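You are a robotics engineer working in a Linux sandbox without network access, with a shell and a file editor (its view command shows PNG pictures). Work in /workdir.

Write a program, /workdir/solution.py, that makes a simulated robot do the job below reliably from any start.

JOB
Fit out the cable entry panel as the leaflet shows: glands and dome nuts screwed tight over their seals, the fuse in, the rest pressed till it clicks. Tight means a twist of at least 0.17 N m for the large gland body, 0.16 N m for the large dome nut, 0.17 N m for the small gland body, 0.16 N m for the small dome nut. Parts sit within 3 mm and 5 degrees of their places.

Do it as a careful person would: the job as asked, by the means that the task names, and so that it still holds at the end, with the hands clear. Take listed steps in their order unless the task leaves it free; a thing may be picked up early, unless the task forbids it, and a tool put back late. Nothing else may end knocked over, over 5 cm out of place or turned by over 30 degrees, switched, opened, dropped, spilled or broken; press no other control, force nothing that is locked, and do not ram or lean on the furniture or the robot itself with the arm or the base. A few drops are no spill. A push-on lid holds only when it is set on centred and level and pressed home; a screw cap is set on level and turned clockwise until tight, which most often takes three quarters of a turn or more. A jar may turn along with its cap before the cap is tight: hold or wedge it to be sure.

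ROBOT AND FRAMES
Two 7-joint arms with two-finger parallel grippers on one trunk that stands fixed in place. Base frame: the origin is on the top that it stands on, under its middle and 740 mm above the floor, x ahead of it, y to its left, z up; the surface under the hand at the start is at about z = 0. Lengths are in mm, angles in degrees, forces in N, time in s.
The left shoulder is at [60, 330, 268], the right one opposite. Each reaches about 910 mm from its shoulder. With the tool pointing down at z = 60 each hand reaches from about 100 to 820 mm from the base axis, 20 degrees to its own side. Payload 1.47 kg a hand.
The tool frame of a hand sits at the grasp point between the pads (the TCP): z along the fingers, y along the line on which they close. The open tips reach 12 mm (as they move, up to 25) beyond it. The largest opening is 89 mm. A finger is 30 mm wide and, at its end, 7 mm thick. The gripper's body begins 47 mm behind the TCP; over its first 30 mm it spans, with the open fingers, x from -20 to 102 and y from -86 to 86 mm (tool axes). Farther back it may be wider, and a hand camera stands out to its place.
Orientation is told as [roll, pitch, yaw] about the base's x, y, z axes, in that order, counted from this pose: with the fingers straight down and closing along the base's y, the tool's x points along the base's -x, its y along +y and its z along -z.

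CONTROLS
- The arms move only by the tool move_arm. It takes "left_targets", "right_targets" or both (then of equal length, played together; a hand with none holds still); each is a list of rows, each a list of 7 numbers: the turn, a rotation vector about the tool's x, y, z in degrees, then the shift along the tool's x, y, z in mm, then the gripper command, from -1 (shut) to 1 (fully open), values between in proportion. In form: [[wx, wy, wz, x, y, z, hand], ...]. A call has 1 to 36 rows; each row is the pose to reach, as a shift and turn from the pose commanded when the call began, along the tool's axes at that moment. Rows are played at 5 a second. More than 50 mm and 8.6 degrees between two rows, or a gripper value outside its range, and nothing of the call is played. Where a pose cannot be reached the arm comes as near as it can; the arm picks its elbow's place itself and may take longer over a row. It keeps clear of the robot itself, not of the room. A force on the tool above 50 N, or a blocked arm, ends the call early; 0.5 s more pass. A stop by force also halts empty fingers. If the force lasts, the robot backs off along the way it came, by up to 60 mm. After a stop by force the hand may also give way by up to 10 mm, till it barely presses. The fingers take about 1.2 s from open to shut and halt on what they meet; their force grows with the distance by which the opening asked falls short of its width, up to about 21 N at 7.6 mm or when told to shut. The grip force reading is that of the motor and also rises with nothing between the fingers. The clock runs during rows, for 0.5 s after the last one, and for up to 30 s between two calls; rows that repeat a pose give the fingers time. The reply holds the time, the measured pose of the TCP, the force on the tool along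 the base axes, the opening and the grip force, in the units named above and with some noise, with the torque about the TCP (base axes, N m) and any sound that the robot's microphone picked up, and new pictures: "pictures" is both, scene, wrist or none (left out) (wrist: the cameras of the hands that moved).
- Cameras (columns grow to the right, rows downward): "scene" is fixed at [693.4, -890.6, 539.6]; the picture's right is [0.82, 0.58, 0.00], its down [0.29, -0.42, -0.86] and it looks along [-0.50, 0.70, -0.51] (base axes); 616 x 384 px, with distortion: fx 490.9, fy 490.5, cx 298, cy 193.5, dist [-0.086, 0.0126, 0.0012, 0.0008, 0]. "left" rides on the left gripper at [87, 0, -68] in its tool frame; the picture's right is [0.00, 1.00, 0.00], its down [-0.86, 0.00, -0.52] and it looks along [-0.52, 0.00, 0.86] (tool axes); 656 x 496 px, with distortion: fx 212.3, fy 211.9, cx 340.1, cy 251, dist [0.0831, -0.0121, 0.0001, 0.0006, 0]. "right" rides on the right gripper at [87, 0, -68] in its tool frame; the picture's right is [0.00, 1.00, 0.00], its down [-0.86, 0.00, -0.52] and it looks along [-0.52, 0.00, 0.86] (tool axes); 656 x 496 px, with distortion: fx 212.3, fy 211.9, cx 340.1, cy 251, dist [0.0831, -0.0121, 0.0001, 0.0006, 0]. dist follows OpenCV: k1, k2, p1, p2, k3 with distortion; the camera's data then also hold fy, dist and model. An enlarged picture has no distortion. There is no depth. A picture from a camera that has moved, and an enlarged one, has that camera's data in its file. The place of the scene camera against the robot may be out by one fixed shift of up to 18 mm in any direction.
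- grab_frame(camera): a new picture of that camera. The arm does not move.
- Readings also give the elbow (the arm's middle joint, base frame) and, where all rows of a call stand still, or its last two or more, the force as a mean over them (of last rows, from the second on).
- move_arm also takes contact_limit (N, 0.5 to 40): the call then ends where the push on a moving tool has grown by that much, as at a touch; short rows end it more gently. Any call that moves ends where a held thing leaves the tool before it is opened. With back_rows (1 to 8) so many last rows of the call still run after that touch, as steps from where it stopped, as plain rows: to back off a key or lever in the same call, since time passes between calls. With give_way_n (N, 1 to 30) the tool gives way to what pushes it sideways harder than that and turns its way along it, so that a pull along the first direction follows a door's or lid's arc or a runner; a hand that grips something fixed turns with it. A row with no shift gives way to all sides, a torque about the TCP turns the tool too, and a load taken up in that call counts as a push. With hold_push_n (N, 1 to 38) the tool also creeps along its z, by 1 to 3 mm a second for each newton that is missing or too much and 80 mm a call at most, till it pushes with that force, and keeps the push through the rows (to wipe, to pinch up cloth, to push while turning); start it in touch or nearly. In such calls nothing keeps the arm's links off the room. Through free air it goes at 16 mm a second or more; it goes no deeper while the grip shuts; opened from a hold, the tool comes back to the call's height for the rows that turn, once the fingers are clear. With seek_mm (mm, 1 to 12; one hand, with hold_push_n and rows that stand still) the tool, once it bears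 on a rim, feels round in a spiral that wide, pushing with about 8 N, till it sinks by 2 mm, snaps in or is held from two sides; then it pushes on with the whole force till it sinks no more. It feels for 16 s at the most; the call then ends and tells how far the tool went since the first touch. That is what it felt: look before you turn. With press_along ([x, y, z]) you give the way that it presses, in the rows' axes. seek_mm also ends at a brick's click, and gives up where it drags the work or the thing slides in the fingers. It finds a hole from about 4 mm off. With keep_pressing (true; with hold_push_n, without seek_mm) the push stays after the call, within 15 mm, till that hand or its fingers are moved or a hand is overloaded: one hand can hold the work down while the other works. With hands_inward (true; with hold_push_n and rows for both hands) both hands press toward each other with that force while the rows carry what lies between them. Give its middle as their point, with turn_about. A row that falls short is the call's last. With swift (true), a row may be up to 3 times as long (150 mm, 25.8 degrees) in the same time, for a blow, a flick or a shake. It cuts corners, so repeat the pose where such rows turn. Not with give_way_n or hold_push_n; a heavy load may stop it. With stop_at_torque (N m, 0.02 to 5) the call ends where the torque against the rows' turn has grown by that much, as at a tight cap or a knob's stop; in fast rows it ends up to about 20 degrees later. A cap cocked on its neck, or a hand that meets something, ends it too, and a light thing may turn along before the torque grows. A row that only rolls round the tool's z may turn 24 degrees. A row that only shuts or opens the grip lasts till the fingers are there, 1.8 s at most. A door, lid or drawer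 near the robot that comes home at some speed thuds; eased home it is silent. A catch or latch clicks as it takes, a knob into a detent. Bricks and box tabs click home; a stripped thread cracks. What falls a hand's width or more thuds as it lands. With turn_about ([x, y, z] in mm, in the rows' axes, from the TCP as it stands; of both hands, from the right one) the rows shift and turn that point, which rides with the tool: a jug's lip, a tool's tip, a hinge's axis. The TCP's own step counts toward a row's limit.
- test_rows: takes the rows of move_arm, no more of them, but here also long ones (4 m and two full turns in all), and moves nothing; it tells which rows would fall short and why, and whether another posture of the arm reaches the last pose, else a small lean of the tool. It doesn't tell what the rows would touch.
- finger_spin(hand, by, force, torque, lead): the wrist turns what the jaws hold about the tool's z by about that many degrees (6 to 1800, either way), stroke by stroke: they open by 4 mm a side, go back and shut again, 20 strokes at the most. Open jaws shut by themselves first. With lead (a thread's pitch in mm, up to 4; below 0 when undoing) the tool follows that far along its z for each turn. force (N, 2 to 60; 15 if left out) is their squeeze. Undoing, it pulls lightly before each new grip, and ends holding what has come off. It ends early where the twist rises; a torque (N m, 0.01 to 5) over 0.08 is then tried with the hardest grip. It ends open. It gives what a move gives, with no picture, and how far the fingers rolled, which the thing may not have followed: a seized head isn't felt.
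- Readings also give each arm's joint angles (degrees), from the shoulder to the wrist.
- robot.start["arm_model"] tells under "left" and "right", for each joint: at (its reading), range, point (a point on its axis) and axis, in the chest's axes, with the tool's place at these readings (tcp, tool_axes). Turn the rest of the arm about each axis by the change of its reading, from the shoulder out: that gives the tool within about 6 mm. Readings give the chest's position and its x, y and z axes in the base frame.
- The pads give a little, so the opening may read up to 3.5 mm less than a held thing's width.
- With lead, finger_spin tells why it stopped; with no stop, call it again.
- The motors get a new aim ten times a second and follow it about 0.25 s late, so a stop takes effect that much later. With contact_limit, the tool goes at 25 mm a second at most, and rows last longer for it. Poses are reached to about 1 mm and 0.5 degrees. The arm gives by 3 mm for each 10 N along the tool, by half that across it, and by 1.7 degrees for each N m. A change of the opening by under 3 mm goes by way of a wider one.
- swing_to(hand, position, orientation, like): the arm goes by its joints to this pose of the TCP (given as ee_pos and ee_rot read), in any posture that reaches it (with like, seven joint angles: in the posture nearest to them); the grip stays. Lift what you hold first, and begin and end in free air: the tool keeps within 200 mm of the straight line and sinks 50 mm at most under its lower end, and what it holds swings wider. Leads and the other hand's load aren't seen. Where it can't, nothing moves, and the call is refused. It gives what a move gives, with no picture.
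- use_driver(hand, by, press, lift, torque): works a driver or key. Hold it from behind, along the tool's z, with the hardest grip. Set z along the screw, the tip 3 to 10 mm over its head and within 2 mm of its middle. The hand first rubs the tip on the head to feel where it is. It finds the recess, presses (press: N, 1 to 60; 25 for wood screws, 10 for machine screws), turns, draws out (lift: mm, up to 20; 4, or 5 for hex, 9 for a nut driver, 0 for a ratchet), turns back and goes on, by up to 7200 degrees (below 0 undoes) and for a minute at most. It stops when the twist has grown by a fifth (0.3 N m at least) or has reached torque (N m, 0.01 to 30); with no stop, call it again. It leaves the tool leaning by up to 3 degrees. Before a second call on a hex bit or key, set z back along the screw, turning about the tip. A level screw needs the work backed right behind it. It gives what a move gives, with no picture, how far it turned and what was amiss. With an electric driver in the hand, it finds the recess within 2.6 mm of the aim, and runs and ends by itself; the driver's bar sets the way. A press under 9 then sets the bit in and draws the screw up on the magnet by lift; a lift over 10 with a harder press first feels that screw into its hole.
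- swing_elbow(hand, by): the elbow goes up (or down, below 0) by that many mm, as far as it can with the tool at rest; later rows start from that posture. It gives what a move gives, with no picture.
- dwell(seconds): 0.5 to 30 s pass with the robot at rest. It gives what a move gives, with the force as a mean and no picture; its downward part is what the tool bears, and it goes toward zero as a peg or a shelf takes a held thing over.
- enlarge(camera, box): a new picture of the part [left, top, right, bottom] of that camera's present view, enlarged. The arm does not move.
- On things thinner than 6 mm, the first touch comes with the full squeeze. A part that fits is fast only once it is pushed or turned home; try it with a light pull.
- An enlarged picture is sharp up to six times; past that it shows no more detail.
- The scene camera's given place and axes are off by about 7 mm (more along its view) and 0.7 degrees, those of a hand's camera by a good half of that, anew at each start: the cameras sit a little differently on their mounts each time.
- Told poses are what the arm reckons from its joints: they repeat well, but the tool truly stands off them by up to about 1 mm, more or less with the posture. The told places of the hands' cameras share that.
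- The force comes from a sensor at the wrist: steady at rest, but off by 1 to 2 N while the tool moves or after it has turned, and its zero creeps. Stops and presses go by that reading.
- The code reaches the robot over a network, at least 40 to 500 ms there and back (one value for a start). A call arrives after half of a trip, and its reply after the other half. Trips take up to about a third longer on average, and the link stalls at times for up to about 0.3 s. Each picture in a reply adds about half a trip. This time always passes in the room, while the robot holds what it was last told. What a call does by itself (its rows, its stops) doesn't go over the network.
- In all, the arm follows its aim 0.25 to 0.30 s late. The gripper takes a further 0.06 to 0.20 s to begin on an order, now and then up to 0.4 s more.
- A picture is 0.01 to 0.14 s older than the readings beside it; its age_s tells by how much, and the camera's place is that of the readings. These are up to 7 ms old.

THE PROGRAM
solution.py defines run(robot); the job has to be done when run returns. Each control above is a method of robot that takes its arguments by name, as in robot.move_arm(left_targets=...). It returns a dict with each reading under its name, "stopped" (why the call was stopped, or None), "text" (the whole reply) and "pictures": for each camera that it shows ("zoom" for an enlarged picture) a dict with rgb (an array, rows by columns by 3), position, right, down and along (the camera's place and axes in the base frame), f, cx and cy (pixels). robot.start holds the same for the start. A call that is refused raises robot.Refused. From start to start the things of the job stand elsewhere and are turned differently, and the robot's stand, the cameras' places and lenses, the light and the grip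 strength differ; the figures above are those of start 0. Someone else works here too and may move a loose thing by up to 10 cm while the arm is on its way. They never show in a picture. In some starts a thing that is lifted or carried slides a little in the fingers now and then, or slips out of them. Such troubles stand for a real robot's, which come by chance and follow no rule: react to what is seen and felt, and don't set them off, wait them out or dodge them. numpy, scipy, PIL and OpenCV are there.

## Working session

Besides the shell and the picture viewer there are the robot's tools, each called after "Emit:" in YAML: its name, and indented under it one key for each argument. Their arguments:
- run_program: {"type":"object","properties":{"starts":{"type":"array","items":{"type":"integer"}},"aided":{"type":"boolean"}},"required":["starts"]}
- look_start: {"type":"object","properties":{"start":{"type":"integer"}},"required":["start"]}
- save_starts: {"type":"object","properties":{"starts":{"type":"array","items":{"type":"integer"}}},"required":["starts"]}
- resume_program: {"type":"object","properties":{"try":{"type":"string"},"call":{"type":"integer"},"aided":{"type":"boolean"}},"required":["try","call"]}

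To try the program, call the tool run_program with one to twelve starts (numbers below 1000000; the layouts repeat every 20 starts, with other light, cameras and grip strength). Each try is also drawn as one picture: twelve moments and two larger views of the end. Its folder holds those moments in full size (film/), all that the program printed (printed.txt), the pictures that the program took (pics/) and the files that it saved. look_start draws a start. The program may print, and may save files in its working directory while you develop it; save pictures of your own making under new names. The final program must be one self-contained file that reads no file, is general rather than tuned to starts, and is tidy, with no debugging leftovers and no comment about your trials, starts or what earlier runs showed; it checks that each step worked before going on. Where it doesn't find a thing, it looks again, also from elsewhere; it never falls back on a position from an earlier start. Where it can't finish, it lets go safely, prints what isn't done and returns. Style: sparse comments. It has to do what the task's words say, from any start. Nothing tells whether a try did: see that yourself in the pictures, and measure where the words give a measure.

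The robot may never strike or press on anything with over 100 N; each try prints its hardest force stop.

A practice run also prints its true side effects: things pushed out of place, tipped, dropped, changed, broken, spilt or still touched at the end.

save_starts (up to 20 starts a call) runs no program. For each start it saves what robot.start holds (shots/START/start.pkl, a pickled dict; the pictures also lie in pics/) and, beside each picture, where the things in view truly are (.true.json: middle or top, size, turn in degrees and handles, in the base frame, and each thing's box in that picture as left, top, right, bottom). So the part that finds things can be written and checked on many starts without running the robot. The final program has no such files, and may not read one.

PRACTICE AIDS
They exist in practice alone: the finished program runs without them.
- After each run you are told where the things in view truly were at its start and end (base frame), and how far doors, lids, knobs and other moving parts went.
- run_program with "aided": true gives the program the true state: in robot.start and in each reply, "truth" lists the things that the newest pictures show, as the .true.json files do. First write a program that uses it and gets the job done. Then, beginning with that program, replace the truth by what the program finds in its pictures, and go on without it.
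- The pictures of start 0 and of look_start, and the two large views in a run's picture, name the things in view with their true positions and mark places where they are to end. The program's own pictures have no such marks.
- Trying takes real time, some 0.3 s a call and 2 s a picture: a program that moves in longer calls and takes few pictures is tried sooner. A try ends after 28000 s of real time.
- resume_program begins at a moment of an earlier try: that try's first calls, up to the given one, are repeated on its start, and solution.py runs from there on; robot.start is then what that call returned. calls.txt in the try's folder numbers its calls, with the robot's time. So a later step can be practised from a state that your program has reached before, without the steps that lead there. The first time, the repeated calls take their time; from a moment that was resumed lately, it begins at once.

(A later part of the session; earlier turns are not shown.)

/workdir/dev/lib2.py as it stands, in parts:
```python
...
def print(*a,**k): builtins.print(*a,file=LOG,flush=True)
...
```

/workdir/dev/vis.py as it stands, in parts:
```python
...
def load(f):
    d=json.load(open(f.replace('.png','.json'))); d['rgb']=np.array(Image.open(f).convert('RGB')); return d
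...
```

```bash
cd /workdir; grep -n "" runs/027_start188/log.txt | sed -n '/===== large gland body/,/SETBACK/p' | head -70 | cut -c1-250
```

```text
23:46 ===== large gland body
24:46   way to [421.76,25.15,125.0] 141.97 at 134.95
25:51    move 8  p[422.2,24.8,124.5] e[0.44,-0.35,-0.5] yaw6.5 F[-0.1,-0.2,0.0] M0.00 o0.0 q7 -119.3  
26:51  examine [335.31,15.39,0.0] large dome nut 0 0.84 TRUTH e[0.52,-0.79,0.43] foot0.0 yaw0.0 eyaw0.3 tilt0
27:51   way to [387.11,-52.19,125.0] 143.24 at 125.0
28:54    move 3  p[387.1,-52.5,125.1] e[-0.01,-0.31,0.1] yaw3.6 F[-0.2,-0.2,-0.2] M0.01 o0.0 q7 -126.2  
29:54  examine [300.28,-57.63,0.0] large gland body 0 0.78 TRUTH e[0.2,0.22,-0.49] foot0.0 yaw-12.0 eyaw0.8 tilt0
30:57    move 1  p[387.2,-52.4,125.4] e[0.09,-0.15,0.38] yaw3.6 F[0.1,-0.2,-0.2] M0.01 o48.4 q7 -126.2  
31:57   way to [301.2,-58.78,66.13] 120.4 at 125.02
32:59    move 5  p[301.4,-59.0,66.3] e[0.2,-0.22,0.17] yaw348.7 F[0.0,-0.1,-0.1] M-0.01 o48.4 q7 -108.9  
33:59  grip [<[301.2,-58.78,34.62] y-11.2 t0.0>,348.75,37.0,48.0,None] 120.4 [122.1,-8.5,-75.5,150.1,-15.4,33.1,-108.9]
34:59  low 0.84 [0.03,0.26,0.63] TRUTH e[0.23,0.47,0.14] foot0.0 yaw-12.0 eyaw1.0 tilt0
35:61    move 2  p[301.6,-58.8,58.1] e[0.37,-0.27,-0.03] yaw348.7 F[0.2,-0.4,-0.2] M0.00 o48.4 q7 -113.2  
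36:64    move 9 {contact_limit:6} p[301.2,-58.9,34.4] e[-0.1,-0.33,-0.22] yaw348.7 F[-0.2,0.3,0.2] M0.00 o48.4 q7 -135.1  
37:65    move 1  p[301.1,-58.9,34.5] e[-0.2,-0.33,-0.12] yaw348.7 F[-0.2,0.2,0.6] M0.00 o37.2 q7 -135.1  
38:66    move 1  p[301.1,-58.9,34.5] e[-0.2,-0.33,-0.12] yaw348.7 F[-0.2,0.1,0.6] M0.00 o37.2 q7 -135.1  
39:66   way to [233.91,-140.79,88.86] 119.99 at 88.86
40:69    move 6  p[234.2,-141.0,88.4] e[0.29,-0.21,-0.46] yaw347.3 F[0.0,0.3,0.4] M-0.01 o61.6 q7 -157.1  
41:71    move 1  p[234.3,-140.8,88.4] e[0.34,0.03,-0.38] yaw347.3 F[-0.2,0.2,0.5] M-0.02 o29.6 q7 -157.1  
42:71 FORCED large gland body
43:72    move 5  p[234.3,-140.8,88.4] e[0.34,0.03,-0.38] yaw347.3 F[-0.2,0.3,0.6] M-0.01 o29.6 q7 -157.1  
44:72  in hand 0.22 [-0.35,-0.13,-0.37] [0.11,0.12,0.0] TRUTH e[-17.3,3.98,9.41] foot45.0 yaw17.0 eyaw-29.7 tilt0
45:72  socket 0.72 [-0.37,-0.0,0.0] [-0.37,-0.0,0.0]
46:74    move 2  p[234.2,-140.0,87.7] e[1.05,0.64,6.21] yaw347.2 F[-5.1,-4.3,18.7] M-0.08 o29.6 q7 -156.8  
47:76    move 2  p[234.1,-139.8,87.5] e[0.95,0.84,6.01] yaw347.4 F[-7.6,-6.6,33.9] M-0.20 o29.6 q7 -156.7  
48:77    move 2  p[234.4,-140.0,87.7] e[1.25,0.64,6.21] yaw347.2 F[-0.9,-1.1,3.2] M-0.03 o29.6 q7 -156.9 stopped in row 2 (): the force on the tool passed its limit at 52 N (the reading 
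49:79    move 14 {contact_limit:4.5} p[234.4,-139.9,87.7] e[0.3,-0.1,12.71] yaw347.3 F[0.1,-0.1,0.9] M0.00 o29.6 q7 -157.0 stopped in row 3 (): the force on the tool changed by as much as was asked; the  
50:79  inserted 11.22 0
51:80    move 5  p[234.4,-139.9,87.8] e[0.3,-0.1,0.3] yaw347.3 F[0.0,0.0,0.3] M0.00 o29.6 q7 -157.0  
52:82    move 2  p[234.6,-139.7,87.7] e[2.13,0.79,6.21] yaw347.1 F[-0.7,-3.6,15.5] M-0.05 o29.6 q7 -156.9  
53:83    move 2  p[234.2,-139.5,87.6] e[1.73,0.99,6.11] yaw347.4 F[0.6,-6.7,30.4] M-0.13 o29.6 q7 -157.0  
54:84    move 2  p[234.1,-139.2,87.5] e[1.63,1.29,6.01] yaw347.2 F[-0.6,-8.9,45.4] M-0.14 o29.6 q7 -156.7  
55:86    move 14 {contact_limit:4.5} p[234.2,-139.0,87.7] e[0.1,0.2,12.71] yaw347.1 F[0.2,-0.6,1.8] M-0.01 o29.6 q7 -156.6 stopped in row 3 (): the force on the tool passed its limit at 51 N (the reading 
56:86  inserted 11.22 0
57:87    move 5  p[234.1,-139.0,87.7] e[0.0,0.2,0.2] yaw347.2 F[0.4,-0.1,0.9] M0.00 o29.6 q7 -156.6  
58:89    move 2  p[234.4,-138.9,87.7] e[0.57,1.89,6.21] yaw347.1 F[-3.2,-2.6,16.4] M-0.05 o29.6 q7 -156.8  
59:90    move 2  p[234.6,-139.2,87.8] e[0.77,1.59,6.31] yaw347.6 F[-6.8,-2.8,31.3] M-0.13 o29.6 q7 -157.3  
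60:91    move 2  p[234.8,-139.3,88.0] e[0.97,1.49,6.51] yaw347.6 F[-0.5,-0.6,2.0] M-0.02 o29.6 q7 -157.6 stopped in row 2 (): the force on the tool passed its limit at 54 N (the reading 
61:93    move 14 {contact_limit:4.5} p[234.8,-139.2,88.0] e[0.2,0.0,13.01] yaw347.6 F[-0.1,0.0,0.7] M0.00 o29.6 q7 -157.7 stopped in row 3 (): the force on the tool changed by as much as was asked; the  
62:93  inserted 11.51 0
63:94    move 5  p[234.8,-139.1,88.0] e[0.2,0.1,0.2] yaw347.6 F[0.1,0.2,0.4] M0.01 o29.6 q7 -157.7  
64:96    move 2  p[234.3,-140.7,88.7] e[0.47,0.09,0.21] yaw347.6 F[0.2,0.4,0.3] M0.01 o29.6 q7 -158.2  
65:98    move 5  p[234.3,-140.5,88.7] e[0.23,0.25,0.1] yaw347.6 F[0.1,0.4,0.2] M0.01 o29.6 q7 -158.2  
66:98  in hand 0.17 [0.01,0.18,0.09] [-0.05,-0.34,0.03] TRUTH e[-17.42,3.63,9.62] foot46.0 yaw18.0 eyaw29.6 tilt1
67:98  socket 0.73 [-0.35,-0.03,0.0] [-0.35,-0.03,0.0]
68:100    move 2  p[234.3,-139.6,87.9] e[0.97,1.25,6.32] yaw347.5 F[-5.0,-2.5,16.7] M-0.06 o29.6 q7 -157.6  
69:101    move 2  p[234.2,-139.5,87.7] e[0.87,1.35,6.12] yaw347.4 F[-6.9,-3.9,31.8] M-0.11 o29.6 q7 -157.3  
70:102    move 2  p[234.6,-139.3,87.9] e[1.27,1.55,6.32] yaw347.4 F[0.3,0.0,1.2] M-0.01 o29.1 q7 -157.5 stopped in row 2 (): the force on the tool passed its limit at 52 N (the reading 
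71:104    move 14 {contact_limit:4.5} p[234.5,-139.3,87.9] e[0.3,0.2,12.82] yaw347.4 F[-0.1,0.1,0.6] M0.01 o29.1 q7 -157.5 stopped in row 3 (): the force on the tool changed by as much as was asked; the  
72:104  inserted 11.32 0
73:106    move 5  p[234.6,-139.2,87.9] e[0.4,0.3,0.2] yaw347.4 F[-0.1,-0.1,0.2] M0.00 o29.1 q7 -157.5  
74:107    move 2  p[234.7,-139.2,87.8] e[2.05,1.5,6.22] yaw347.4 F[-1.9,-1.7,15.1] M-0.05 o29.1 q7 -157.5  
75:108    move 2  p[234.3,-138.9,87.8] e[1.65,1.8,6.22] yaw347.3 F[-0.5,-4.8,29.5] M-0.09 o29.1 q7 -157.2  
76:110    move 2  p[234.4,-138.7,87.7] e[1.75,2.0,6.12] yaw347.3 F[-3.2,-5.4,44.6] M-0.10 o29.1 q7 -157.4  
77:111    move 14 {contact_limit:4.5} p[234.6,-138.5,87.9] e[0.2,0.2,12.82] yaw347.3 F[-0.1,-0.8,1.5] M0.00 o29.1 q7 -157.4 stopped in row 2 (): the force on the tool changed by as much as was asked; the  
78:111  inserted 11.33 0
79:113    move 5  p[234.5,-138.5,87.9] e[0.1,0.2,0.2] yaw347.3 F[0.2,0.2,1.0] M0.02 o29.1 q7 -157.4  
80:114    move 2  p[234.7,-138.5,87.9] e[0.68,2.5,6.32] yaw347.3 F[-4.9,-0.1,15.9] M-0.02 o29.1 q7 -157.4  
81:115    move 2  p[234.9,-138.5,87.9] e[0.88,2.5,6.32] yaw347.4 F[-9.8,-1.0,34.1] M-0.08 o29.1 q7 -157.7  
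82:117    move 2  p[235.1,-138.5,88.0] e[1.08,2.5,6.42] yaw347.4 F[0.0,-0.4,1.0] M-0.01 o29.1 q7 -157.8 stopped in row 2 (): the force on the tool passed its limit at 51 N (the reading 
83:118    move 14 {contact_limit:4.5} p[235.0,-138.6,88.0] e[0.1,-0.1,12.92] yaw347.4 F[-0.2,0.1,1.0] M0.00 o29.1 q7 -157.9 stopped in row 3 (): the force on the tool changed by as much as was asked; the  
84:118  inserted 11.42 0
85:120    move 5  p[235.1,-138.5,88.0] e[0.2,0.0,0.1] yaw347.5 F[-0.2,0.1,0.7] M0.00 o29.1 q7 -157.9  
86:121    move 2  p[234.4,-141.3,88.8] e[0.38,-0.3,0.22] yaw347.4 F[0.0,0.2,0.1] M0.00 o29.1 q7 -158.2  
87:123    move 5  p[234.4,-141.2,88.9] e[0.19,-0.05,0.21] yaw347.5 F[0.0,0.3,0.4] M0.01 o29.1 q7 -158.2  
88:123  in hand 0.19 [-0.22,0.05,-0.15] [0.02,-0.28,-0.05] TRUTH e[-18.19,3.81,9.97] foot46.0 yaw17.0 eyaw-29.5 tilt0
89:123  socket 0.72 [-0.57,0.02,0.0] [-0.57,0.02,0.0]
90:125    move 2  p[234.3,-140.0,87.9] e[1.26,0.85,6.47] yaw347.3 F[-2.5,-4.2,18.9] M-0.09 o29.1 q7 -157.7  
91:127    move 2  p[234.5,-139.9,87.9] e[1.46,0.95,6.47] yaw347.2 F[-7.4,-6.8,35.4] M-0.15 o29.1 q7 -157.7  
92:128    move 2  p[234.8,-139.6,88.0] e[1.76,1.25,6.57] yaw347.4 F[-0.2,-0.5,2.5] M0.02 o29.1 q7 -158.0 stopped in row 2 (): the force on the tool passed its limit at 55 N (the reading 
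```

```bash
cd /workdir; cat > dev/stat.py <<'E'
import sys,glob,re,collections,numpy as np
pat,key=sys.argv[1],sys.argv[2]
D=collections.defaultdict(list)
for f in sorted(sum([glob.glob(f'/workdir/runs/{p}/log.txt') for p in pat.split(',')],[])):
    name=None
    for l in open(f):
        m=re.match(r'\d+ ===== (.*)',l)
        if m: name=m.group(1)
        m=re.match(r'(\d+) +'+key+r' (-?[\d.]+)',l)
        if m: D[name].append((float(m.group(2)),f.split('/')[-2].split('start')[1]+'@'+m.group(1)))
for n,v in D.items():
    v.sort(); print(n.ljust(17),len(v),'med',v[len(v)//2][0],' low:',' '.join(f'{a}({b})' for a,b in v[:5]))
E
mv dev/stat.py dev/sup.py; for k in "in hand" low inspect socket; do echo "-- $k"; python3 dev/sup.py '023_*,027_*' "$k"; done
```

```text
-- in hand
large gland body  24 med 0.81  low: 0.17(188@98) 0.19(188@123) 0.22(188@72) 0.77(113@101) 0.77(131@83)
small gland body  20 med 0.79  low: 0.67(113@216) 0.74(121@173) 0.76(125@219) 0.76(182@156) 0.77(187@192)
red gland seal    21 med 0.78  low: 0.7(186@663) 0.72(183@404) 0.72(191@389) 0.75(181@236) 0.75(185@548)
blue gland seal   19 med 0.73  low: 0.5(186@846) 0.55(185@660) 0.57(119@281) 0.58(184@399) 0.6(180@349)
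large dome nut    20 med 0.74  low: 0.67(191@463) 0.68(125@376) 0.69(188@649) 0.7(117@314) 0.72(181@298)
small dome nut    19 med 0.74  low: 0.65(125@471) 0.65(181@497) 0.66(113@465) 0.67(115@358) 0.71(117@488)
green indicator   22 med 0.63  low: 0.54(191@739) 0.55(184@674) 0.56(183@669) 0.58(131@530) 0.6(189@836)
mains inlet       20 med 0.68  low: 0.6(186@1124) 0.62(119@517) 0.64(117@616) 0.65(184@703) 0.66(115@469)
fuse holder       20 med 0.84  low: 0.76(186@1164) 0.78(184@773) 0.8(181@933) 0.8(187@637) 0.81(117@644)
white grommet     24 med 0.86  low: 0.81(119@571) 0.81(186@1197) 0.82(117@672) 0.82(181@960) 0.83(113@652)
fuse              20 med 0.88  low: 0.59(187@693) 0.78(189@990) 0.82(113@679) 0.84(184@1084) 0.84(188@1136)
fuse cap          19 med 0.8  low: 0.69(119@624) 0.69(181@1110) 0.74(183@920) 0.74(185@1281) 0.77(191@1150)
-- low
large gland body  33 med 0.8  low: 0.0(125@58) 0.04(132@50) 0.12(180@55) 0.73(183@55) 0.74(113@87)
small gland body  27 med 0.78  low: 0.63(184@172) 0.66(182@142) 0.73(190@150) 0.74(188@468) 0.75(119@157)
red gland seal    38 med 0.78  low: 0.09(190@531) 0.68(185@475) 0.68(186@585) 0.71(184@328) 0.73(184@277)
blue gland seal   27 med 0.78  low: 0.73(186@687) 0.73(186@728) 0.76(183@419) 0.77(115@244) 0.77(186@755)
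large dome nut    25 med 0.74  low: 0.63(188@633) 0.66(183@447) 0.66(186@869) 0.67(128@497) 0.68(181@289)
small dome nut    27 med 0.73  low: 0.61(186@980) 0.64(189@702) 0.65(115@350) 0.65(125@461) 0.66(188@739)
green indicator   26 med 0.61  low: 0.56(113@554) 0.56(117@578) 0.56(131@472) 0.56(131@523) 0.56(186@1084)
mains inlet       29 med 0.72  low: 0.49(181@820) 0.62(119@508) 0.63(117@607) 0.65(181@901) 0.65(189@906)
fuse holder       29 med 0.92  low: 0.64(188@946) 0.78(185@1092) 0.86(181@925) 0.86(188@981) 0.88(131@571)
white grommet     25 med 0.91  low: 0.86(190@907) 0.89(186@1185) 0.89(190@869) 0.9(131@627) 0.9(180@822)
fuse              35 med 0.81  low: 0.06(191@949) 0.07(191@872) 0.08(191@922) 0.12(184@864) 0.33(184@972)
fuse cap          42 med 0.76  low: 0.2(182@1076) 0.23(182@872) 0.25(182@1042) 0.32(182@828) 0.34(182@956)
-- inspect
large gland body  105 med 0.83  low: 0.7(184@86) 0.76(186@162) 0.77(113@165) 0.78(113@112) 0.78(131@104)
small gland body  100 med 0.84  low: 0.7(184@222) 0.73(185@236) 0.74(181@193) 0.76(125@256) 0.76(181@181)
red gland seal    21 med 0.74  low: 0.67(186@674) 0.71(115@237) 0.71(131@269) 0.72(191@410) 0.73(117@267)
blue gland seal   19 med 0.74  low: 0.68(186@857) 0.71(183@440) 0.73(131@295) 0.73(185@671) 0.74(113@345)
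large dome nut    100 med 0.73  low: 0.61(181@342) 0.66(187@404) 0.67(181@331) 0.68(115@321) 0.68(181@309)
small dome nut    95 med 0.72  low: 0.56(115@369) 0.64(115@416) 0.64(181@542) 0.65(189@806) 0.66(125@509)
green indicator   21 med 0.59  low: 0.09(181@762) 0.09(181@765) 0.11(181@763) 0.34(117@597) 0.51(185@954)
mains inlet       21 med 0.73  low: 0.64(180@751) 0.65(117@628) 0.65(119@527) 0.7(125@629) 0.7(181@919)
fuse holder       20 med 0.96  low: 0.9(182@642) 0.93(186@1176) 0.94(131@589) 0.95(113@634) 0.95(115@501)
white grommet     20 med 0.88  low: 0.81(128@828) 0.81(183@748) 0.82(113@661) 0.84(190@925) 0.86(182@668)
fuse              19 med 0.91  low: 0.82(181@1094) 0.82(191@1092) 0.83(183@903) 0.83(185@1261) 0.84(182@713)
fuse cap          33 med 0.77  low: 0.66(119@631) 0.71(180@1033) 0.71(189@1028) 0.72(115@589) 0.72(125@816)
-- socket
large gland body  24 med 0.71  low: 0.09(184@74) 0.65(131@83) 0.65(180@139) 0.66(181@63) 0.66(191@102)
small gland body  20 med 0.78  low: 0.69(119@168) 0.71(132@192) 0.72(125@219) 0.74(181@160) 0.75(121@173)
red gland seal    21 med 0.69  low: 0.63(113@309) 0.63(117@258) 0.63(183@404) 0.66(125@316) 0.66(180@326)
blue gland seal   19 med 0.68  low: 0.61(117@285) 0.64(125@342) 0.64(131@287) 0.64(132@292) 0.64(182@303)
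large dome nut    20 med 0.68  low: 0.6(188@649) 0.64(181@298) 0.64(191@463) 0.65(180@497) 0.65(184@430)
small dome nut    19 med 0.62  low: 0.48(189@749) 0.55(119@403) 0.56(186@991) 0.57(125@471) 0.59(191@566)
green indicator   22 med 0.63  low: 0.46(117@587) 0.56(131@480) 0.57(188@848) 0.58(131@530) 0.61(190@687)
mains inlet       20 med 0.79  low: 0.5(125@619) 0.6(184@703) 0.71(128@758) 0.72(115@469) 0.72(132@512)
fuse holder       20 med 0.7  low: 0.63(125@645) 0.63(189@940) 0.65(184@773) 0.65(186@1164) 0.65(188@1024)
white grommet     24 med 0.7  low: 0.54(125@738) 0.55(119@571) 0.56(125@673) 0.58(125@683) 0.6(125@704)
fuse              20 med 0.96  low: 0.93(182@704) 0.93(190@940) 0.95(181@1077) 0.95(183@887) 0.95(185@1250)
fuse cap          19 med 0.94  low: 0.86(183@920) 0.87(184@1121) 0.88(131@685) 0.89(113@708) 0.9(182@1151)
```

```bash
cd /workdir; cat dev/ctx.sh; for s in 184 190; do echo == $s; grep -n -B9 -A3 "passed its limit" runs/027_start$s/log.txt | cut -c1-220; done
```

```text
#!/bin/bash
# ctx.sh run pattern before after [nth]
f=/workdir/runs/$1/log.txt; n=$(grep -n "$2" $f | sed -n "${5:-1}p" | cut -d: -f1); sed -n "$((n-$3)),$((n+$4))p" $f | sed -E 's/stopped in row ([0-9]+) ?\(?:? ?d?\)?:?/ST\1/; s/the force on the tool changed by as much as was asked; the/touch/; s/ +/ /g; s/contact_limit/cl/' | cut -c1-${W:-190}
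== 184
688-1021    test: right hand would fall short: row 3, 4, 5, 6, 7, 8, 9, 10 (row 3: joint 6 at its end (1 is at the shoulder); short by 5.0 mm and 1.0 degrees; another p
689-1021    test: right hand would fall short: row 9, 10, 11, 12, 13, 14, 15, 16 (row 9: joint 6 at its end (1 is at the shoulder); short by 5.0 mm and 6.0 degrees; ano
690-1021    test: right hand would fall short: row 9, 10, 11, 12, 13, 14, 15, 16 (row 9: joint 6 at its end (1 is at the shoulder); short by 5.0 mm and 6.0 degrees; ano
691-1021   no way to [566.12,-312.99,34.37] 122.49 6
692-1021   way to [517.12,-392.82,34.37] 62.74 at 34.37
693-1024    move 3  p[513.4,-334.7,41.6] e[-3.72,58.12,7.23] yaw238.1 F[-0.5,0.2,-0.2] M-0.10 o6.1 q7 9.6 stopped in row 2 (): the arm was blocked; the commanded pose is now the measured ['the right wrist leant on someth
694-1024   way to [529.49,-397.34,34.37] 93.07 at 34.37
695-1025    move 5  p[516.0,-338.3,43.5] e[-13.49,59.04,9.13] yaw240.0 F[-0.5,0.4,-0.3] M-0.11 o6.1 q7 10.9 stopped in row 2 (): the arm was blocked; the commanded pose is now the measured ['the right wrist leant on some
696-1025   way to [558.94,-353.98,34.37] 62.53 at 34.37
697:1027    move 3  p[525.4,-342.5,51.5] e[-33.54,11.48,17.13] yaw241.3 F[-0.3,0.4,-0.3] M-0.09 o6.1 q7 14.2 stopped in row 2 (): the force on the tool passed its limit at 50 N (the reading ['the right wrist leant on som
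698-1027    test: right hand would fall short: row 4, 5 (row 4: joint 6 at its end (1 is at the shoulder); short by 9.0 mm and 6.0 degrees; another posture of the arm r
699-1027    test: right hand would fall short: row 4, 5 (row 4: joint 6 at its end (1 is at the shoulder); short by 9.0 mm and 6.0 degrees; another posture of the arm r
700-1027    test: right hand would fall short: row 5, 6 (row 5: joint 6 at its end (1 is at the shoulder); short by 23.0 mm and 3.0 degrees; another posture of the arm 
== 190
780-706    move 4  p[149.3,11.0,125.5] e[0.49,-0.22,0.43] yaw105.7 F[0.0,-0.2,-0.3] M-0.01 o32.4 q7 -12.7  
781-706  examine [144.78,25.67,0.0] mains inlet 0 0.65 TRUTH e[-0.3,-0.29,-0.79] foot0.0 yaw-74.0 eyaw-0.1 tilt0
782-718    move 1  p[149.2,11.2,125.4] e[0.27,0.03,0.23] yaw105.7 F[-0.2,-0.1,0.1] M-0.01 o50.4 q7 -12.8  
783-718   way to [140.7,27.71,64.21] 100.99 at 125.18
784-722    move 16  p[141.2,27.6,64.6] e[0.5,-0.11,0.39] yaw206.0 F[-0.4,-0.2,-0.1] M0.00 o50.4 q7 78.5  
785-722  grip [<[140.7,27.71,43.71] y-154.1 t0.0>,195.93,36.0,50.62,None] 100.99 [-161.2,20.2,-118.7,158.5,31.0,35.9,78.5]
786-722  low 0.7 [-0.08,-0.04,-0.2] TRUTH e[-0.38,-0.33,-0.99] foot0.0 yaw-74.0 eyaw-0.4 tilt0
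787-723    move 2  p[140.8,27.7,62.8] e[0.18,0.03,6.59] yaw206.1 F[-2.5,5.3,20.2] M0.05 o53.3 q7 80.1  
788-725    move 2  p[140.1,30.0,61.1] e[-0.52,2.33,4.89] yaw206.3 F[-8.0,12.6,36.7] M0.35 o55.2 q7 79.4  
789:726    move 2  p[138.7,30.3,56.7] e[-1.92,2.63,0.49] yaw206.5 F[-1.3,-1.3,0.1] M-0.01 o56.4 q7 79.8 stopped in row 2 (: the force on the tool passed its limit at 54 N (the readings 
790-727    move 2  p[139.2,31.9,77.3] e[-1.23,3.38,-1.19] yaw206.4 F[0.0,-0.1,-0.2] M-0.01 o50.9 q7 77.5  
791-728    move 2  p[140.6,28.0,78.0] e[0.17,-0.52,-0.49] yaw205.9 F[-0.2,0.0,0.0] M-0.01 o50.9 q7 77.4  
792-728 SETBACK mains inlet the fingers could not get down beside it
```

```bash
cd /workdir; for s in 185 186 190; do echo == $s; grep -B5 "could not get down" runs/027_start$s/log.txt | grep -E "grip|contact_limit|low" | cut -c1-200; done; echo; grep -E "examine|SETBACK|grip|low|NOW" runs/027_start182/log.txt | awk '$1>745' | cut -c1-190 | head -40
```

```text
== 185
314  grip [<[547.03,374.98,32.08] y-91.9 t10.0>,-91.94,24.8,34.8,-66.0] 82.79 [-24.1,19.2,15.9,122.0,6.9,41.5,73.7]
314  low 0.84 [0.24,-0.59,0.71] TRUTH e[0.02,0.08,1.03] foot-3.0 yaw178.0 eyaw-0.0 tilt90
318    move 10 {contact_limit:6} p[547.9,374.9,46.1] e[0.7,0.59,14.07] yaw268.0 F[-0.4,0.4,1.4] M0.01 o34.9 q7 73.7 stopped in row 8 (: the force on the tool changed by as much as was asked; the c 
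354  grip [<[546.75,374.81,32.08] y-91.9 t10.0>,-91.89,24.8,29.8,-66.0] 82.85 [-18.2,18.8,9.8,122.0,9.9,41.7,71.7]
354  low 0.87 [-0.01,-0.44,0.72] TRUTH e[-0.5,0.06,0.73] foot-3.0 yaw178.0 eyaw0.0 tilt90
358    move 10 {contact_limit:6} p[547.1,374.7,46.7] e[0.42,0.31,14.55] yaw268.1 F[-0.5,0.5,1.8] M-0.02 o30.1 q7 71.2 stopped in row 7 (: the force on the tool changed by as much as was asked; the c 
394  grip [<[546.56,374.77,32.08] y-92.0 t10.0>,-91.99,24.8,29.8,-66.0] 82.75 [-12.9,18.5,4.5,122.0,12.7,42.1,69.5]
394  low 0.89 [0.05,-0.19,0.5] TRUTH e[-0.64,0.27,0.59] foot-3.0 yaw178.0 eyaw0.0 tilt90
398    move 10 {contact_limit:6} p[547.5,376.0,46.6] e[0.89,1.33,14.47] yaw267.9 F[-0.4,0.3,1.5] M-0.02 o30.1 q7 68.7 stopped in row 7 (: the force on the tool changed by as much as was asked; the c 
435  grip [<[546.58,375.07,32.08] y-91.8 t10.0>,-91.81,24.8,29.8,-66.0] 82.9 [-6.9,18.6,-1.7,121.7,15.5,42.8,67.9]
435  low 0.86 [0.13,-0.48,0.97] TRUTH e[-0.54,0.29,0.95] foot-3.0 yaw178.0 eyaw-0.0 tilt90
439    move 10 {contact_limit:6} p[547.9,375.3,46.4] e[1.18,0.75,14.32] yaw268.1 F[-0.9,0.6,2.6] M0.01 o30.1 q7 66.9 stopped in row 8 (: the force on the tool changed by as much as was asked; the c 
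== 186
61  grip [<[52.75,-130.33,34.62] y28.8 t0.0>,28.77,37.0,48.0,None] 116.69 [76.6,-45.3,25.3,180.8,25.9,44.5,-132.7]
61  low 0.78 [0.15,-0.24,0.23] TRUTH e[-0.09,0.43,-0.27] foot0.0 yaw-31.0 eyaw-0.2 tilt0
687  grip [<[53.94,-48.35,40.46] y120.0 t0.0>,120.0,17.8,28.8,None] -151.23 [21.6,-60.4,77.6,160.0,68.0,66.5,103.0]
687  low 0.73 [0.28,0.17,0.42] TRUTH e[0.22,-0.17,0.52] foot0.0 yaw-14.0 eyaw-0.0 tilt0
== 190

747 NOW fuse cap [368.0,-255.0,62.0] 0 [91.0,-32.0,17.0] seen
755  examine [458.63,-187.85,0.0] fuse cap 90 0.18 TRUTH e[94.9,65.94,-53.43] foot55.0 yaw-51.0 eyaw0.0 tilt0
760  examine [443.76,-264.75,45.0] fuse cap 90 0.38 TRUTH e[69.55,-13.89,-9.72] foot55.0 yaw-51.0 eyaw-0.0 tilt0
764  grip [<[442.76,-263.78,77.7] y-135.5 t3.0>,-135.53,15.8,25.8,-66.0] 34.65 [-73.8,-25.6,83.4,139.7,31.0,50.6,-57.4]
764  low 0.42 [0.01,0.14,-0.27] TRUTH e[69.54,-13.74,-9.99] foot55.0 yaw-51.0 eyaw-0.0 tilt0
773 SETBACK fuse cap the fingers did not close on it
789 NOW fuse cap [368.0,-255.0,62.0] 0 [91.0,-32.0,17.0] seen
796  examine [458.11,-187.4,0.0] fuse cap 90 0.28 TRUTH e[91.02,67.39,-53.96] foot55.0 yaw-51.0 eyaw-0.0 tilt0
801  examine [446.03,-264.52,45.0] fuse cap 90 0.36 TRUTH e[69.46,-14.34,-10.18] foot55.0 yaw-51.0 eyaw0.0 tilt0
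812  examine [-34.89,-283.51,0.0] fuse cap 90 -0.28 TRUTH e[-392.89,-32.21,-54.09] foot55.0 yaw-51.0 eyaw0.0 tilt0
822  examine [235.92,-92.66,45.0] fuse cap 90 0.38 TRUTH e[-138.33,175.17,-9.22] foot55.0 yaw-51.0 eyaw0.0 tilt0
828  grip [<[234.89,-84.94,77.7] y135.6 t3.0>,-224.41,15.8,25.8,-66.0] -98.9 [14.8,-28.7,40.5,159.3,29.4,46.8,75.1]
828  low 0.32 [0.27,0.35,-0.21] TRUTH e[-138.08,175.5,-9.43] foot55.0 yaw-51.0 eyaw0.0 tilt0
837 SETBACK fuse cap the fingers did not close on it
855 NOW fuse cap [368.0,-255.0,62.0] 0 [91.0,-32.0,17.0] seen
862  examine [457.48,-188.23,0.0] fuse cap 90 0.26 TRUTH e[90.75,67.16,-54.45] foot55.0 yaw-51.0 eyaw0.0 tilt0
868  examine [445.68,-265.14,45.0] fuse cap 90 0.36 TRUTH e[81.25,-24.67,-9.75] foot55.0 yaw-51.0 eyaw-0.0 tilt0
872  grip [<[461.13,-267.92,74.36] y-135.3 t18.0>,-135.31,15.8,25.8,-66.0] 35.89 [9.8,8.6,3.8,125.1,-11.2,62.2,-24.6]
872  low 0.23 [0.38,-0.41,-0.3] TRUTH e[81.59,-25.05,-10.05] foot55.0 yaw-51.0 eyaw0.0 tilt0
872 SETBACK fuse cap it is no longer where it was seen
889 NOW fuse cap [368.0,-255.0,62.0] 0 [91.0,-32.0,17.0] seen
897  examine [458.3,-187.81,0.0] fuse cap 90 0.15 TRUTH e[95.6,65.94,-53.8] foot55.0 yaw-51.0 eyaw0.0 tilt0
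903  examine [212.94,-69.45,45.0] fuse cap 90 0.34 TRUTH e[-159.71,173.96,-8.71] foot55.0 yaw-51.0 eyaw0.0 tilt0
908  examine [444.98,-263.77,45.0] fuse cap 90 0.37 TRUTH e[69.99,-13.71,-9.37] foot55.0 yaw-51.0 eyaw-0.0 tilt0
913  grip [<[443.16,-263.55,77.7] y-135.1 t3.0>,-135.09,15.8,25.8,-66.0] 35.07 [7.6,-3.1,3.1,141.2,-2.1,44.3,-32.8]
913  low 0.41 [-0.12,0.08,-0.27] TRUTH e[69.87,-13.64,-9.64] foot55.0 yaw-51.0 eyaw-0.0 tilt0
922 SETBACK fuse cap the fingers did not close on it
938 NOW fuse cap [368.0,-255.0,62.0] 0 [91.0,-32.0,17.0] seen
946  examine [457.38,-187.92,0.0] fuse cap 90 0.24 TRUTH e[91.15,68.4,-54.32] foot55.0 yaw-51.0 eyaw-0.0 tilt0
952  examine [210.31,-69.35,45.0] fuse cap 90 0.42 TRUTH e[-159.74,173.95,-9.23] foot55.0 yaw-51.0 eyaw-0.0 tilt0
956  grip [<[213.49,-75.94,77.7] y-135.6 t3.0>,-135.65,15.8,25.8,-66.0] -14.51 [29.5,-24.0,30.5,158.0,17.3,47.2,0.7]
956  low 0.34 [-0.05,-0.11,-0.13] TRUTH e[-159.8,173.86,-9.36] foot55.0 yaw-51.0 eyaw-0.0 tilt0
965 SETBACK fuse cap the fingers did not close on it
983 NOW fuse cap [368.0,-255.0,62.0] 0 [91.0,-32.0,17.0] seen
990  examine [458.48,-188.36,0.0] fuse cap 90 0.24 TRUTH e[94.77,66.0,-53.79] foot55.0 yaw-51.0 eyaw0.0 tilt0
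995  examine [446.23,-265.09,45.0] fuse cap 90 0.41 TRUTH e[69.54,-14.86,-10.04] foot55.0 yaw-51.0 eyaw0.0 tilt0
1000  grip [<[442.7,-275.02,77.7] y135.0 t3.0>,-225.03,15.8,25.8,-66.0] -53.2 [2.2,-3.9,4.9,142.1,4.1,43.6,49.3]
1000  low 0.38 [-0.19,0.05,-0.19] TRUTH e[69.35,-14.8,-10.23] foot55.0 yaw-51.0 eyaw0.0 tilt0
1008 SETBACK fuse cap the fingers did not close on it
1025 NOW fuse cap [368.0,-255.0,62.0] 0 [91.0,-32.0,17.0] seen
```

```bash
cd /workdir; W=330 dev/ctx.sh 027_start184 "leant" 12 14 | grep -v test: ; echo; W=260 dev/ctx.sh 027_start186 "could not get down" 6 0; W=260 dev/ctx.sh 027_start186 "could not get down" 6 0 2; grep -c leant runs/02[3-7]*/log.txt | grep -v ":0"; grep -h -B2 "swing" runs/027_start190/log.txt | cut -c1-200 | head -24
```

```text
994 move 4 p[511.8,-327.3,124.8] e[-0.53,-0.31,-0.27] yaw92.2 F[0.1,0.0,-0.2] M0.01 o16.0 q7 87.3 
994 examine [511.74,-312.0,0.0] fuse 90 0.51 TRUTH e[0.56,1.78,-0.35] foot-1.0 yaw-178.0 eyaw0.0 tilt90
994 way to [511.43,-316.75,66.88] -93.37 at 125.0
998 move 5 p[511.5,-317.1,66.8] e[0.07,-0.35,-0.08] yaw88.4 F[0.2,-0.2,0.0] M0.02 o16.0 q7 75.0 
998 grip [<[511.43,-316.75,28.18] y88.3 t10.0>,88.32,6.2,16.2,-74.99] -93.37 [6.3,12.1,-7.8,131.7,19.0,37.7,75.0]
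998 low 0.87 [1.62,0.08,0.16] TRUTH e[1.11,1.86,-0.19] foot-1.0 yaw-178.0 eyaw0.0 tilt90
1000 move 2 p[511.4,-316.7,58.7] e[-0.59,-0.03,-0.18] yaw88.4 F[0.1,-0.1,-0.1] M0.02 o16.0 q7 74.4 
1003 move 12 {cl:6} p[512.3,-316.2,28.6] e[0.41,0.48,0.45] yaw88.4 F[-0.2,0.0,0.1] M-0.01 o16.0 q7 71.9 
1005 move 1 p[512.3,-316.2,28.6] e[0.41,0.48,0.45] yaw88.4 F[-0.1,-0.1,0.0] M-0.01 o6.1 q7 71.9 
1006 move 1 p[512.3,-316.2,28.7] e[0.41,0.48,0.55] yaw88.4 F[-0.1,0.0,-0.1] M-0.01 o6.1 q7 71.9 
1006 ===== fuse
1006 way to [499.91,-334.52,34.37] 62.87 at 34.37
1012 move 24 p[508.3,-331.6,36.6] e[8.39,2.92,2.23] yaw236.3 F[-0.4,-0.1,0.0] M-0.08 o6.1 q7 7.2 ST24 the arm was blocked; the commanded pose is now the measure ['the right wrist leant on something, up to 27 N']
1012 no way to [525.33,-333.51,34.37] 122.71 6
1012 way to [518.93,-353.98,34.37] 62.75 at 34.37
1015 move 2 p[508.8,-332.5,37.8] e[-10.13,21.48,3.43] yaw236.4 F[-0.6,0.5,-0.1] M-0.13 o6.1 q7 7.7 ST2 the arm was blocked (hand on something outside); the comman ['the right wrist leant on something, up to 43 N', 'hardest press of base, trunk or arm so far: 32 N']
1015 way to [531.64,-357.44,34.37] 93.09 at 34.37
1017 move 6 p[509.2,-332.3,38.5] e[-22.44,25.14,4.13] yaw237.3 F[-0.4,0.4,-0.3] M-0.11 o6.1 q7 8.2 ST2 the arm was blocked (hand on something outside); the comman ['the right wrist leant on something, up to 40 N', 'hardest press of base, trunk or arm so far: 32 N']
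1017 way to [518.01,-373.42,34.37] 62.74 at 34.37
1018 move 2 p[510.3,-333.4,40.5] e[-7.71,40.02,6.13] yaw237.1 F[-0.5,0.4,-0.3] M-0.11 o6.1 q7 8.1 ST2 the arm was blocked; the commanded pose is now the measured ['the right wrist leant on something, up to 32 N', 'hardest press of base, trunk or arm so far: 32 N']
1018 way to [530.56,-377.41,34.37] 93.08 at 34.37

58 way to [52.75,-130.33,66.12] 116.69 at 124.9
61 move 6 p[52.7,-130.9,66.2] e[-0.05,-0.57,0.08] yaw28.7 F[0.7,0.9,-0.5] M0.00 o48.3 q7 -132.7 
61 grip [<[52.75,-130.33,34.62] y28.8 t0.0>,28.77,37.0,48.0,None] 116.69 [76.6,-45.3,25.3,180.8,25.9,44.5,-132.7]
61 low 0.78 [0.15,-0.24,0.23] TRUTH e[-0.09,0.43,-0.27] foot0.0 yaw-31.0 eyaw-0.2 tilt0
63 move 2 p[52.6,-130.7,64.1] e[-0.31,-0.13,5.98] yaw28.7 F[0.7,0.6,-0.4] M0.00 o48.3 q7 -132.8 ["right hand out of reach, approached as far as the arm can: row 1 (row 1: the arm would meet the robot's body; short by 6.0 mm and "]
64 move 3 p[52.5,-131.0,95.8] e[-0.1,-0.3,0.2] yaw28.7 F[0.6,0.6,-0.6] M0.00 o48.3 q7 -132.3 
64 SETBACK large gland body the fingers could not get down beside it
681 way to [53.94,-48.35,64.96] -151.23 at 125.13
687 move 22 p[53.8,-48.3,64.9] e[-0.14,0.05,-0.06] yaw120.0 F[0.3,-0.1,0.0] M0.00 o28.4 q7 103.0 
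687 grip [<[53.94,-48.35,40.46] y120.0 t0.0>,120.0,17.8,28.8,None] -151.23 [21.6,-60.4,77.6,160.0,68.0,66.5,103.0]
687 low 0.73 [0.28,0.17,0.42] TRUTH e[0.22,-0.17,0.52] foot0.0 yaw-14.0 eyaw-0.0 tilt0
689 move 2 p[53.9,-48.3,65.0] e[-0.32,-0.13,8.04] yaw120.0 F[0.2,-0.2,0.0] M0.00 o28.4 q7 102.9 ["right hand out of reach, approached as far as the arm can: row 1 (row 1: the arm would meet the robot's body; short by 8.0 mm and "]
690 move 2 p[53.8,-49.0,89.4] e[-0.1,-0.7,-0.1] yaw120.0 F[0.3,-0.2,-0.3] M0.00 o28.4 q7 104.5 
690 SETBACK blue gland seal the fingers could not get down beside it
runs/025_start163/log.txt:1
runs/025_start165/log.txt:3
runs/027_start180/log.txt:1
runs/027_start184/log.txt:17
479    test: left hand would fall short: row 5, 6, 7, 8, 9, 10, 11, 12, 13, 14, 15, 16, 17, 20, 21, 22 (row 5: the arm would meet the robot's body; short by 12.0 m
484    move 14  p[307.3,-21.9,340.0] e[0.66,0.34,0.0] yaw125.1 F[0.4,-1.1,0.1] M0.03 o0.0 q7 59.7  
484    swing [-167.4,-93.9,-32.3,99.6,-81.8,147.5,59.7] p[307.3,-21.9,340.0] e[0.55,0.28,0.0] yaw125.1 F[0.4,-1.1,0.1] M0.03 o0.0 q7 59.7  
487    move 7  p[58.9,-99.6,339.3] e[-1.1,0.4,-0.7] yaw90.0 F[0.6,-1.1,0.3] M0.03 o0.0 q7 57.6  
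487    swing [-140.7,-88.0,-40.3,100.9,-75.1,138.1,57.6] p[58.9,-99.6,339.3] e[-0.55,0.2,-0.35] yaw90.0 F[0.6,-1.1,0.3] M0.03 o0.0 q7 57.6  
--
1040    move 3  p[93.8,-108.9,65.9] e[0.32,0.17,-0.24] yaw186.8 F[0.3,0.4,-0.5] M-0.04 o25.9 q7 160.5  
1042    move 8  p[93.8,-108.4,339.9] e[0.16,0.59,-0.1] yaw186.8 F[0.1,-0.1,-0.2] M0.01 o25.9 q7 130.6  
1042    swing [-117.3,-15.5,-121.6,104.2,-62.2,114.9,130.6] p[93.8,-108.4,339.9] e[0.11,0.39,-0.07] yaw186.8 F[0.1,-0.1,-0.2] M0.01 o25.9 q7 130.6  
```

```bash
cd /workdir; for r in 025_start163 025_start165 027_start180; do grep -B1 -A1 leant runs/$r/log.txt | sed -E 's/ +/ /g' | cut -c1-330 | head -7; done; grep -h " set down" runs/02[5-7]*/log.txt | awk '{print $(NF-2), $NF}' | sort -n | awk '{printf "%s %s; ", $1,$2}' | cut -c1-3500; python3 - <<'E'
import pickle
d=pickle.load(open('/workdir/shots/0/start.pkl','rb')); m=d['arm_model']['right']
print(m if not isinstance(m,dict) else {k:(v if k!='joints' else '') for k,v in m.items()})
for j in m.get('joints',[]): print(j)
E
```

```text
836 move 36 p[403.8,-24.5,251.2] e[-0.13,0.15,1.2] yaw261.6 F[-0.5,0.5,0.1] M-0.08 o34.7 q7 -3.8 
842 move 22 p[125.9,101.0,64.8] e[0.53,-1.08,26.1] yaw23.4 F[0.3,0.2,0.7] M0.02 o34.7 q7 -156.4 stopped in row 22 d): the arm was blocked; the commanded pose is now the measure ['the right forearm leant on something, up to 19 N']
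842 no way to [96.37,97.94,38.7] -92.02 0
162 way to [574.62,518.4,43.25] -62.07 at 125.8
172 move 7 p[580.3,525.0,70.9] e[5.68,6.6,27.65] yaw138.7 F[-0.3,-2.3,1.2] M0.33 o6.0 q7 51.9 stopped in row 7 (: the arm was blocked; the commanded pose is now the measured ['the left wrist leant on something, up to 49 N', 'hardest press of base, trunk or arm so far: 34 N']
172 test: left hand would fall short: row 3, 4, 5, 6, 7, 8, 9, 10 (row 3: the arm is stretched; short by 4.0 mm and 9.0 degrees; no clear posture reaches the la
--
172 way to [309.81,36.89,43.25] -93.4 at 125.0
186 move 19 p[318.2,41.7,65.5] e[8.39,4.81,22.25] yaw37.0 F[-2.8,5.3,1.7] M0.92 o6.0 q7 49.5 stopped in row 19 ): the arm was blocked; the commanded pose is now the measured ['the left wrist leant on something, up to 99 N', 'hardest press of base, trunk or arm so far: 34 N']
186 test: left hand would fall short: row 14, 15, 16, 17 (row 14: joint 5, 6 at its end (1 is at the shoulder); short by 12.0 mm and 1.0 degrees; another postur
463 move 17 p[178.8,88.7,37.1] e[-0.15,0.03,0.32] yaw315.3 F[-0.1,0.1,0.2] M-0.01 o42.9 q7 13.6 
467 move 17 {contact_limit:4.5} p[179.2,88.1,25.8] e[0.27,-0.58,4.97] yaw315.2 F[0.4,0.3,1.0] M0.06 o42.9 q7 12.5 stopped in row 15 d): the force on the tool changed by as much as was asked; the ['the right forearm leant on something, up to 8 N']
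467 set down <[178.95,88.67,24.78] y-44.6 t66.0> -66.0 [0.25,-0.57,1.02] [23.7,58.4,15.1,115.0,-110.4,-56.0,12.5]
-75.33 [34.4,-99.4,-121.7,143.5,-43.2,36.3,-86.8]; -75.0 [36.6,-97.2,-121.8,144.0,-40.2,33.4,-88.5]; -74.99 [-18.4,48.1,28.5,113.7,39.0,75.5,-149.1]; -74.99 [-28.1,35.3,-29.2,138.6,87.4,91.6,-171.1]; -74.99 [-47.7,92.0,30.6,41.0,-150.2,-95.2,48.3]; -74.99 [85.3,55.5,-30.5,100.8,-38.0,76.5,142.4]; -67.0 [129.1,-74.4,-116.7,120.7,-8.5,57.5,-112.6]; -66.0 [-0.4,21.5,-23.1,151.7,127.8,67.1,-166.9]; -66.0 [-101.5,-49.7,-141.7,108.8,-73.0,101.8,163.0]; -66.0 [-107.0,94.3,58.2,133.4,-155.8,5.9,41.0]; -66.0 [-13.3,45.9,44.4,122.8,-102.1,91.4,153.7]; -66.0 [-5.0,38.9,17.2,117.9,45.8,73.0,-152.5]; -66.0 [-61.7,35.1,29.9,129.5,125.4,41.5,-174.4]; -66.0 [-7.0,37.0,11.8,119.5,-58.0,84.3,162.2]; -66.0 [-76.4,-74.8,115.8,136.0,-1.3,19.6,108.8]; -66.0 [122.2,-75.0,-133.0,99.1,-152.2,-39.9,49.7]; -66.0 [23.7,58.4,15.1,115.0,-110.4,-56.0,12.5]; -66.0 [37.7,31.3,2.2,130.5,-86.0,67.2,160.3]; -66.0 [40.9,27.0,41.9,153.9,-130.5,75.4,163.1]; -66.0 [41.5,-87.5,-120.0,146.6,-41.9,27.5,-83.1]; -66.0 [45.5,32.4,-11.7,128.9,-81.1,60.7,158.1]; -66.0 [46.7,43.4,20.2,106.6,-65.2,91.7,156.6]; -66.0 [6.2,88.6,-25.7,23.5,-20.3,117.6,130.6]; -66.0 [67.3,53.2,-3.9,86.6,37.2,100.2,-157.5]; -66.0 [74.9,-66.1,-120.8,120.7,2.0,56.2,-120.3]; -66.0 [84.2,42.0,24.8,114.5,-64.8,91.7,163.4]; -66.0 [85.8,97.6,-69.0,153.7,-23.3,-31.0,130.3]; -65.0 [-23.1,34.4,34.6,133.1,-93.3,82.3,160.5]; -65.0 [-33.5,80.6,-8.7,35.8,47.9,117.5,-142.0]; -65.0 [-41.4,79.4,10.7,37.2,32.0,113.4,-136.9]; -65.0 [-48.3,81.7,31.5,39.2,14.1,109.4,-131.4]; -65.0 [-56.4,-53.5,126.6,127.3,-15.5,55.5,132.2]; -65.0 [-93.3,73.7,51.9,136.9,-33.9,-30.1,-57.0]; -65.0 [108.9,41.9,-18.1,111.9,-45.4,72.5,148.9]; -65.0 [75.7,36.7,-36.6,132.0,-71.5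,47.2,155.9]; -65.0 [91.8,53.4,12.1,154.2,56.6,-87.5,18.0]; -58.0 [-62.5,27.7,31.5,134.5,126.1,33.3,-170.4]; -56.0 [23.9,52.3,-16.0,85.8,-41.5,71.8,132.9]; -55.0 [-52.7,16.5,5.8,145.5,79.5,54.6,-157.9]; -55.0 [21.7,25.1,8.5,131.3,-83.1,58.3,151.2]; -55.0 [70.0,75.9,-66.1,123.4,26.1,21.3,77.1]; -50.0 [24.2,27.5,-8.4,124.6,53.4,67.8,-153.9]; -15.0 [-101.0,-62.8,106.1,115.8,53.6,63.6,88.6]; -15.0 [-130.7,-13.3,-148.6,143.9,20.0,18.8,-82.0]; -15.0 [14.7,18.4,-9.3,131.1,-21.6,33.7,111.9]; -15.0 [28.7,-10.6,-47.2,172.0,16.2,2.8,-50.6]; -15.0 [61.0,-85.4,-89.6,146.9,-72.6,83.2,-78.1]; -0.4 [63.0,45.5,-79.0,136.2,60.5,53.8,-102.8]; -0.2 [35.7,8.2,4.7,141.3,-1.2,30.3,-28.9]; -0.2 [75.4,13.1,7.5,137.6,-4.1,29.2,33.1]; -0.2 [76.0,9.6,3.8,141.2,-0.9,29.2,30.4]; -0.1 [-9.3,12.3,-3.5,138.9,1.7,28.9,28.8]; -0.0 [-15.8,-4.5,-5.6,160.8,-1.9,23.7,31.6]; -0.0 [-175.9,-18.8,-174.2,126.8,-3.1,34.4,92.8]; -0.0 [-41.1,-7.0,20.2,161.7,5.5,24.9,115.3]; -0.0 [-7.8,23.1,-7.5,119.3,4.7,38.0,26.7]; -0.0 [-8.7,-7.2,-22.3,160.9,-6.4,25.9,-25.6]; -0.0 [15.5,13.6,6.8,137.0,-3.3,29.4,32.1]; -0.0 [7.0,19.3,5.8,125.1,-3.2,35.8,-27.9]; -0.0 [72.3,9.0,-31.2,142.4,9.0,30.2,-36.9]; 0.0 [-28.2,19.0,13.6,129.3,-7.9,32.6,65.7]; 0.1 [-13.9,24.7,-6.3,120.9,4.6,34.7,26.5]; 0.1 [-26.7,3.4,-0.9,148.6,-0.1,28.1,-29.7]; 0.1 [15.2,14.0,7.5,138.1,-4.1,28.2,32.9]; 0.2 [22.5,22.4,-17.3,122.1,10.9,36.6,-67.9]; 0.2 [8.4,20.7,-3.0,122.9,2.0,36.8,28.5]; 0.2 [8.5,-5.0,-31.0,160.6,-6.9,24.1,-114.9]; 0.3 [-8.5,10.6,-1.4,139.7,0.1,30.0,-29.6]; 3.0 [-17.5,-3.9,-4.7,160.9,-3.7,25.5,-27.6]; 3.0 [-9.0,19.9,-4.9,127.7,0.4,35.0,-29.7]; 3.0 [26.6,22.7,5.2,123.2,-5.8,37.0,-24.5]; 3.0 [44.8,-88.0,-87.6,158.5,-86.9,91.8,-3.1]; 10.0 [-26.1,31.0,36.4,116.8,-18.1,48.1,41.0]; 12.0 [-1.3,-0.8,-16.2,155.0,-18.3,33.8,-40.2]; 12.0 [-26.3,-0.7,2.1,151.8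,8.5,
{'at': [-56.47, -27.76, 30.89, 125.64, 13.97, 79.02, 148.66], 'range': [[-175.0, 175.0], [-116.0, 118.0], [-175.0, 175.0], [-3.0, 181.0], [-175.0, 175.0], [-95.0, 178.0], [-175.0, 175.0]], 'point': [[60.0, -330.0, 0.0], [60.0, -330.0, 0.0], [-15.4, -216.2, 259.3], [29.1, -234.6, 280.3], [338.4, -400.6, 288.7], [338.4, -400.6, 288.7], [403.2, -440.3, 191.7]], 'axis': [[0.0, 0.0, 1.0], [0.8336, 0.5524, 0.0], [-0.2573, 0.3883, 0.8849], [0.4644, 0.8527, -0.2391], [0.8386, -0.5102, -0.1908], [0.5194, 0.8545, -0.0022], [-0.0015, -0.0017, -1.0]], 'slides': [False, False, False, False, False, False, False], 'tcp': [403.0, -440.5, 41.9], 'tool_axes': [[-1.0, -0.0009, 0.0015], [-0.0009, 1.0, -0.0017], [-0.0015, -0.0017, -1.0]]}
```

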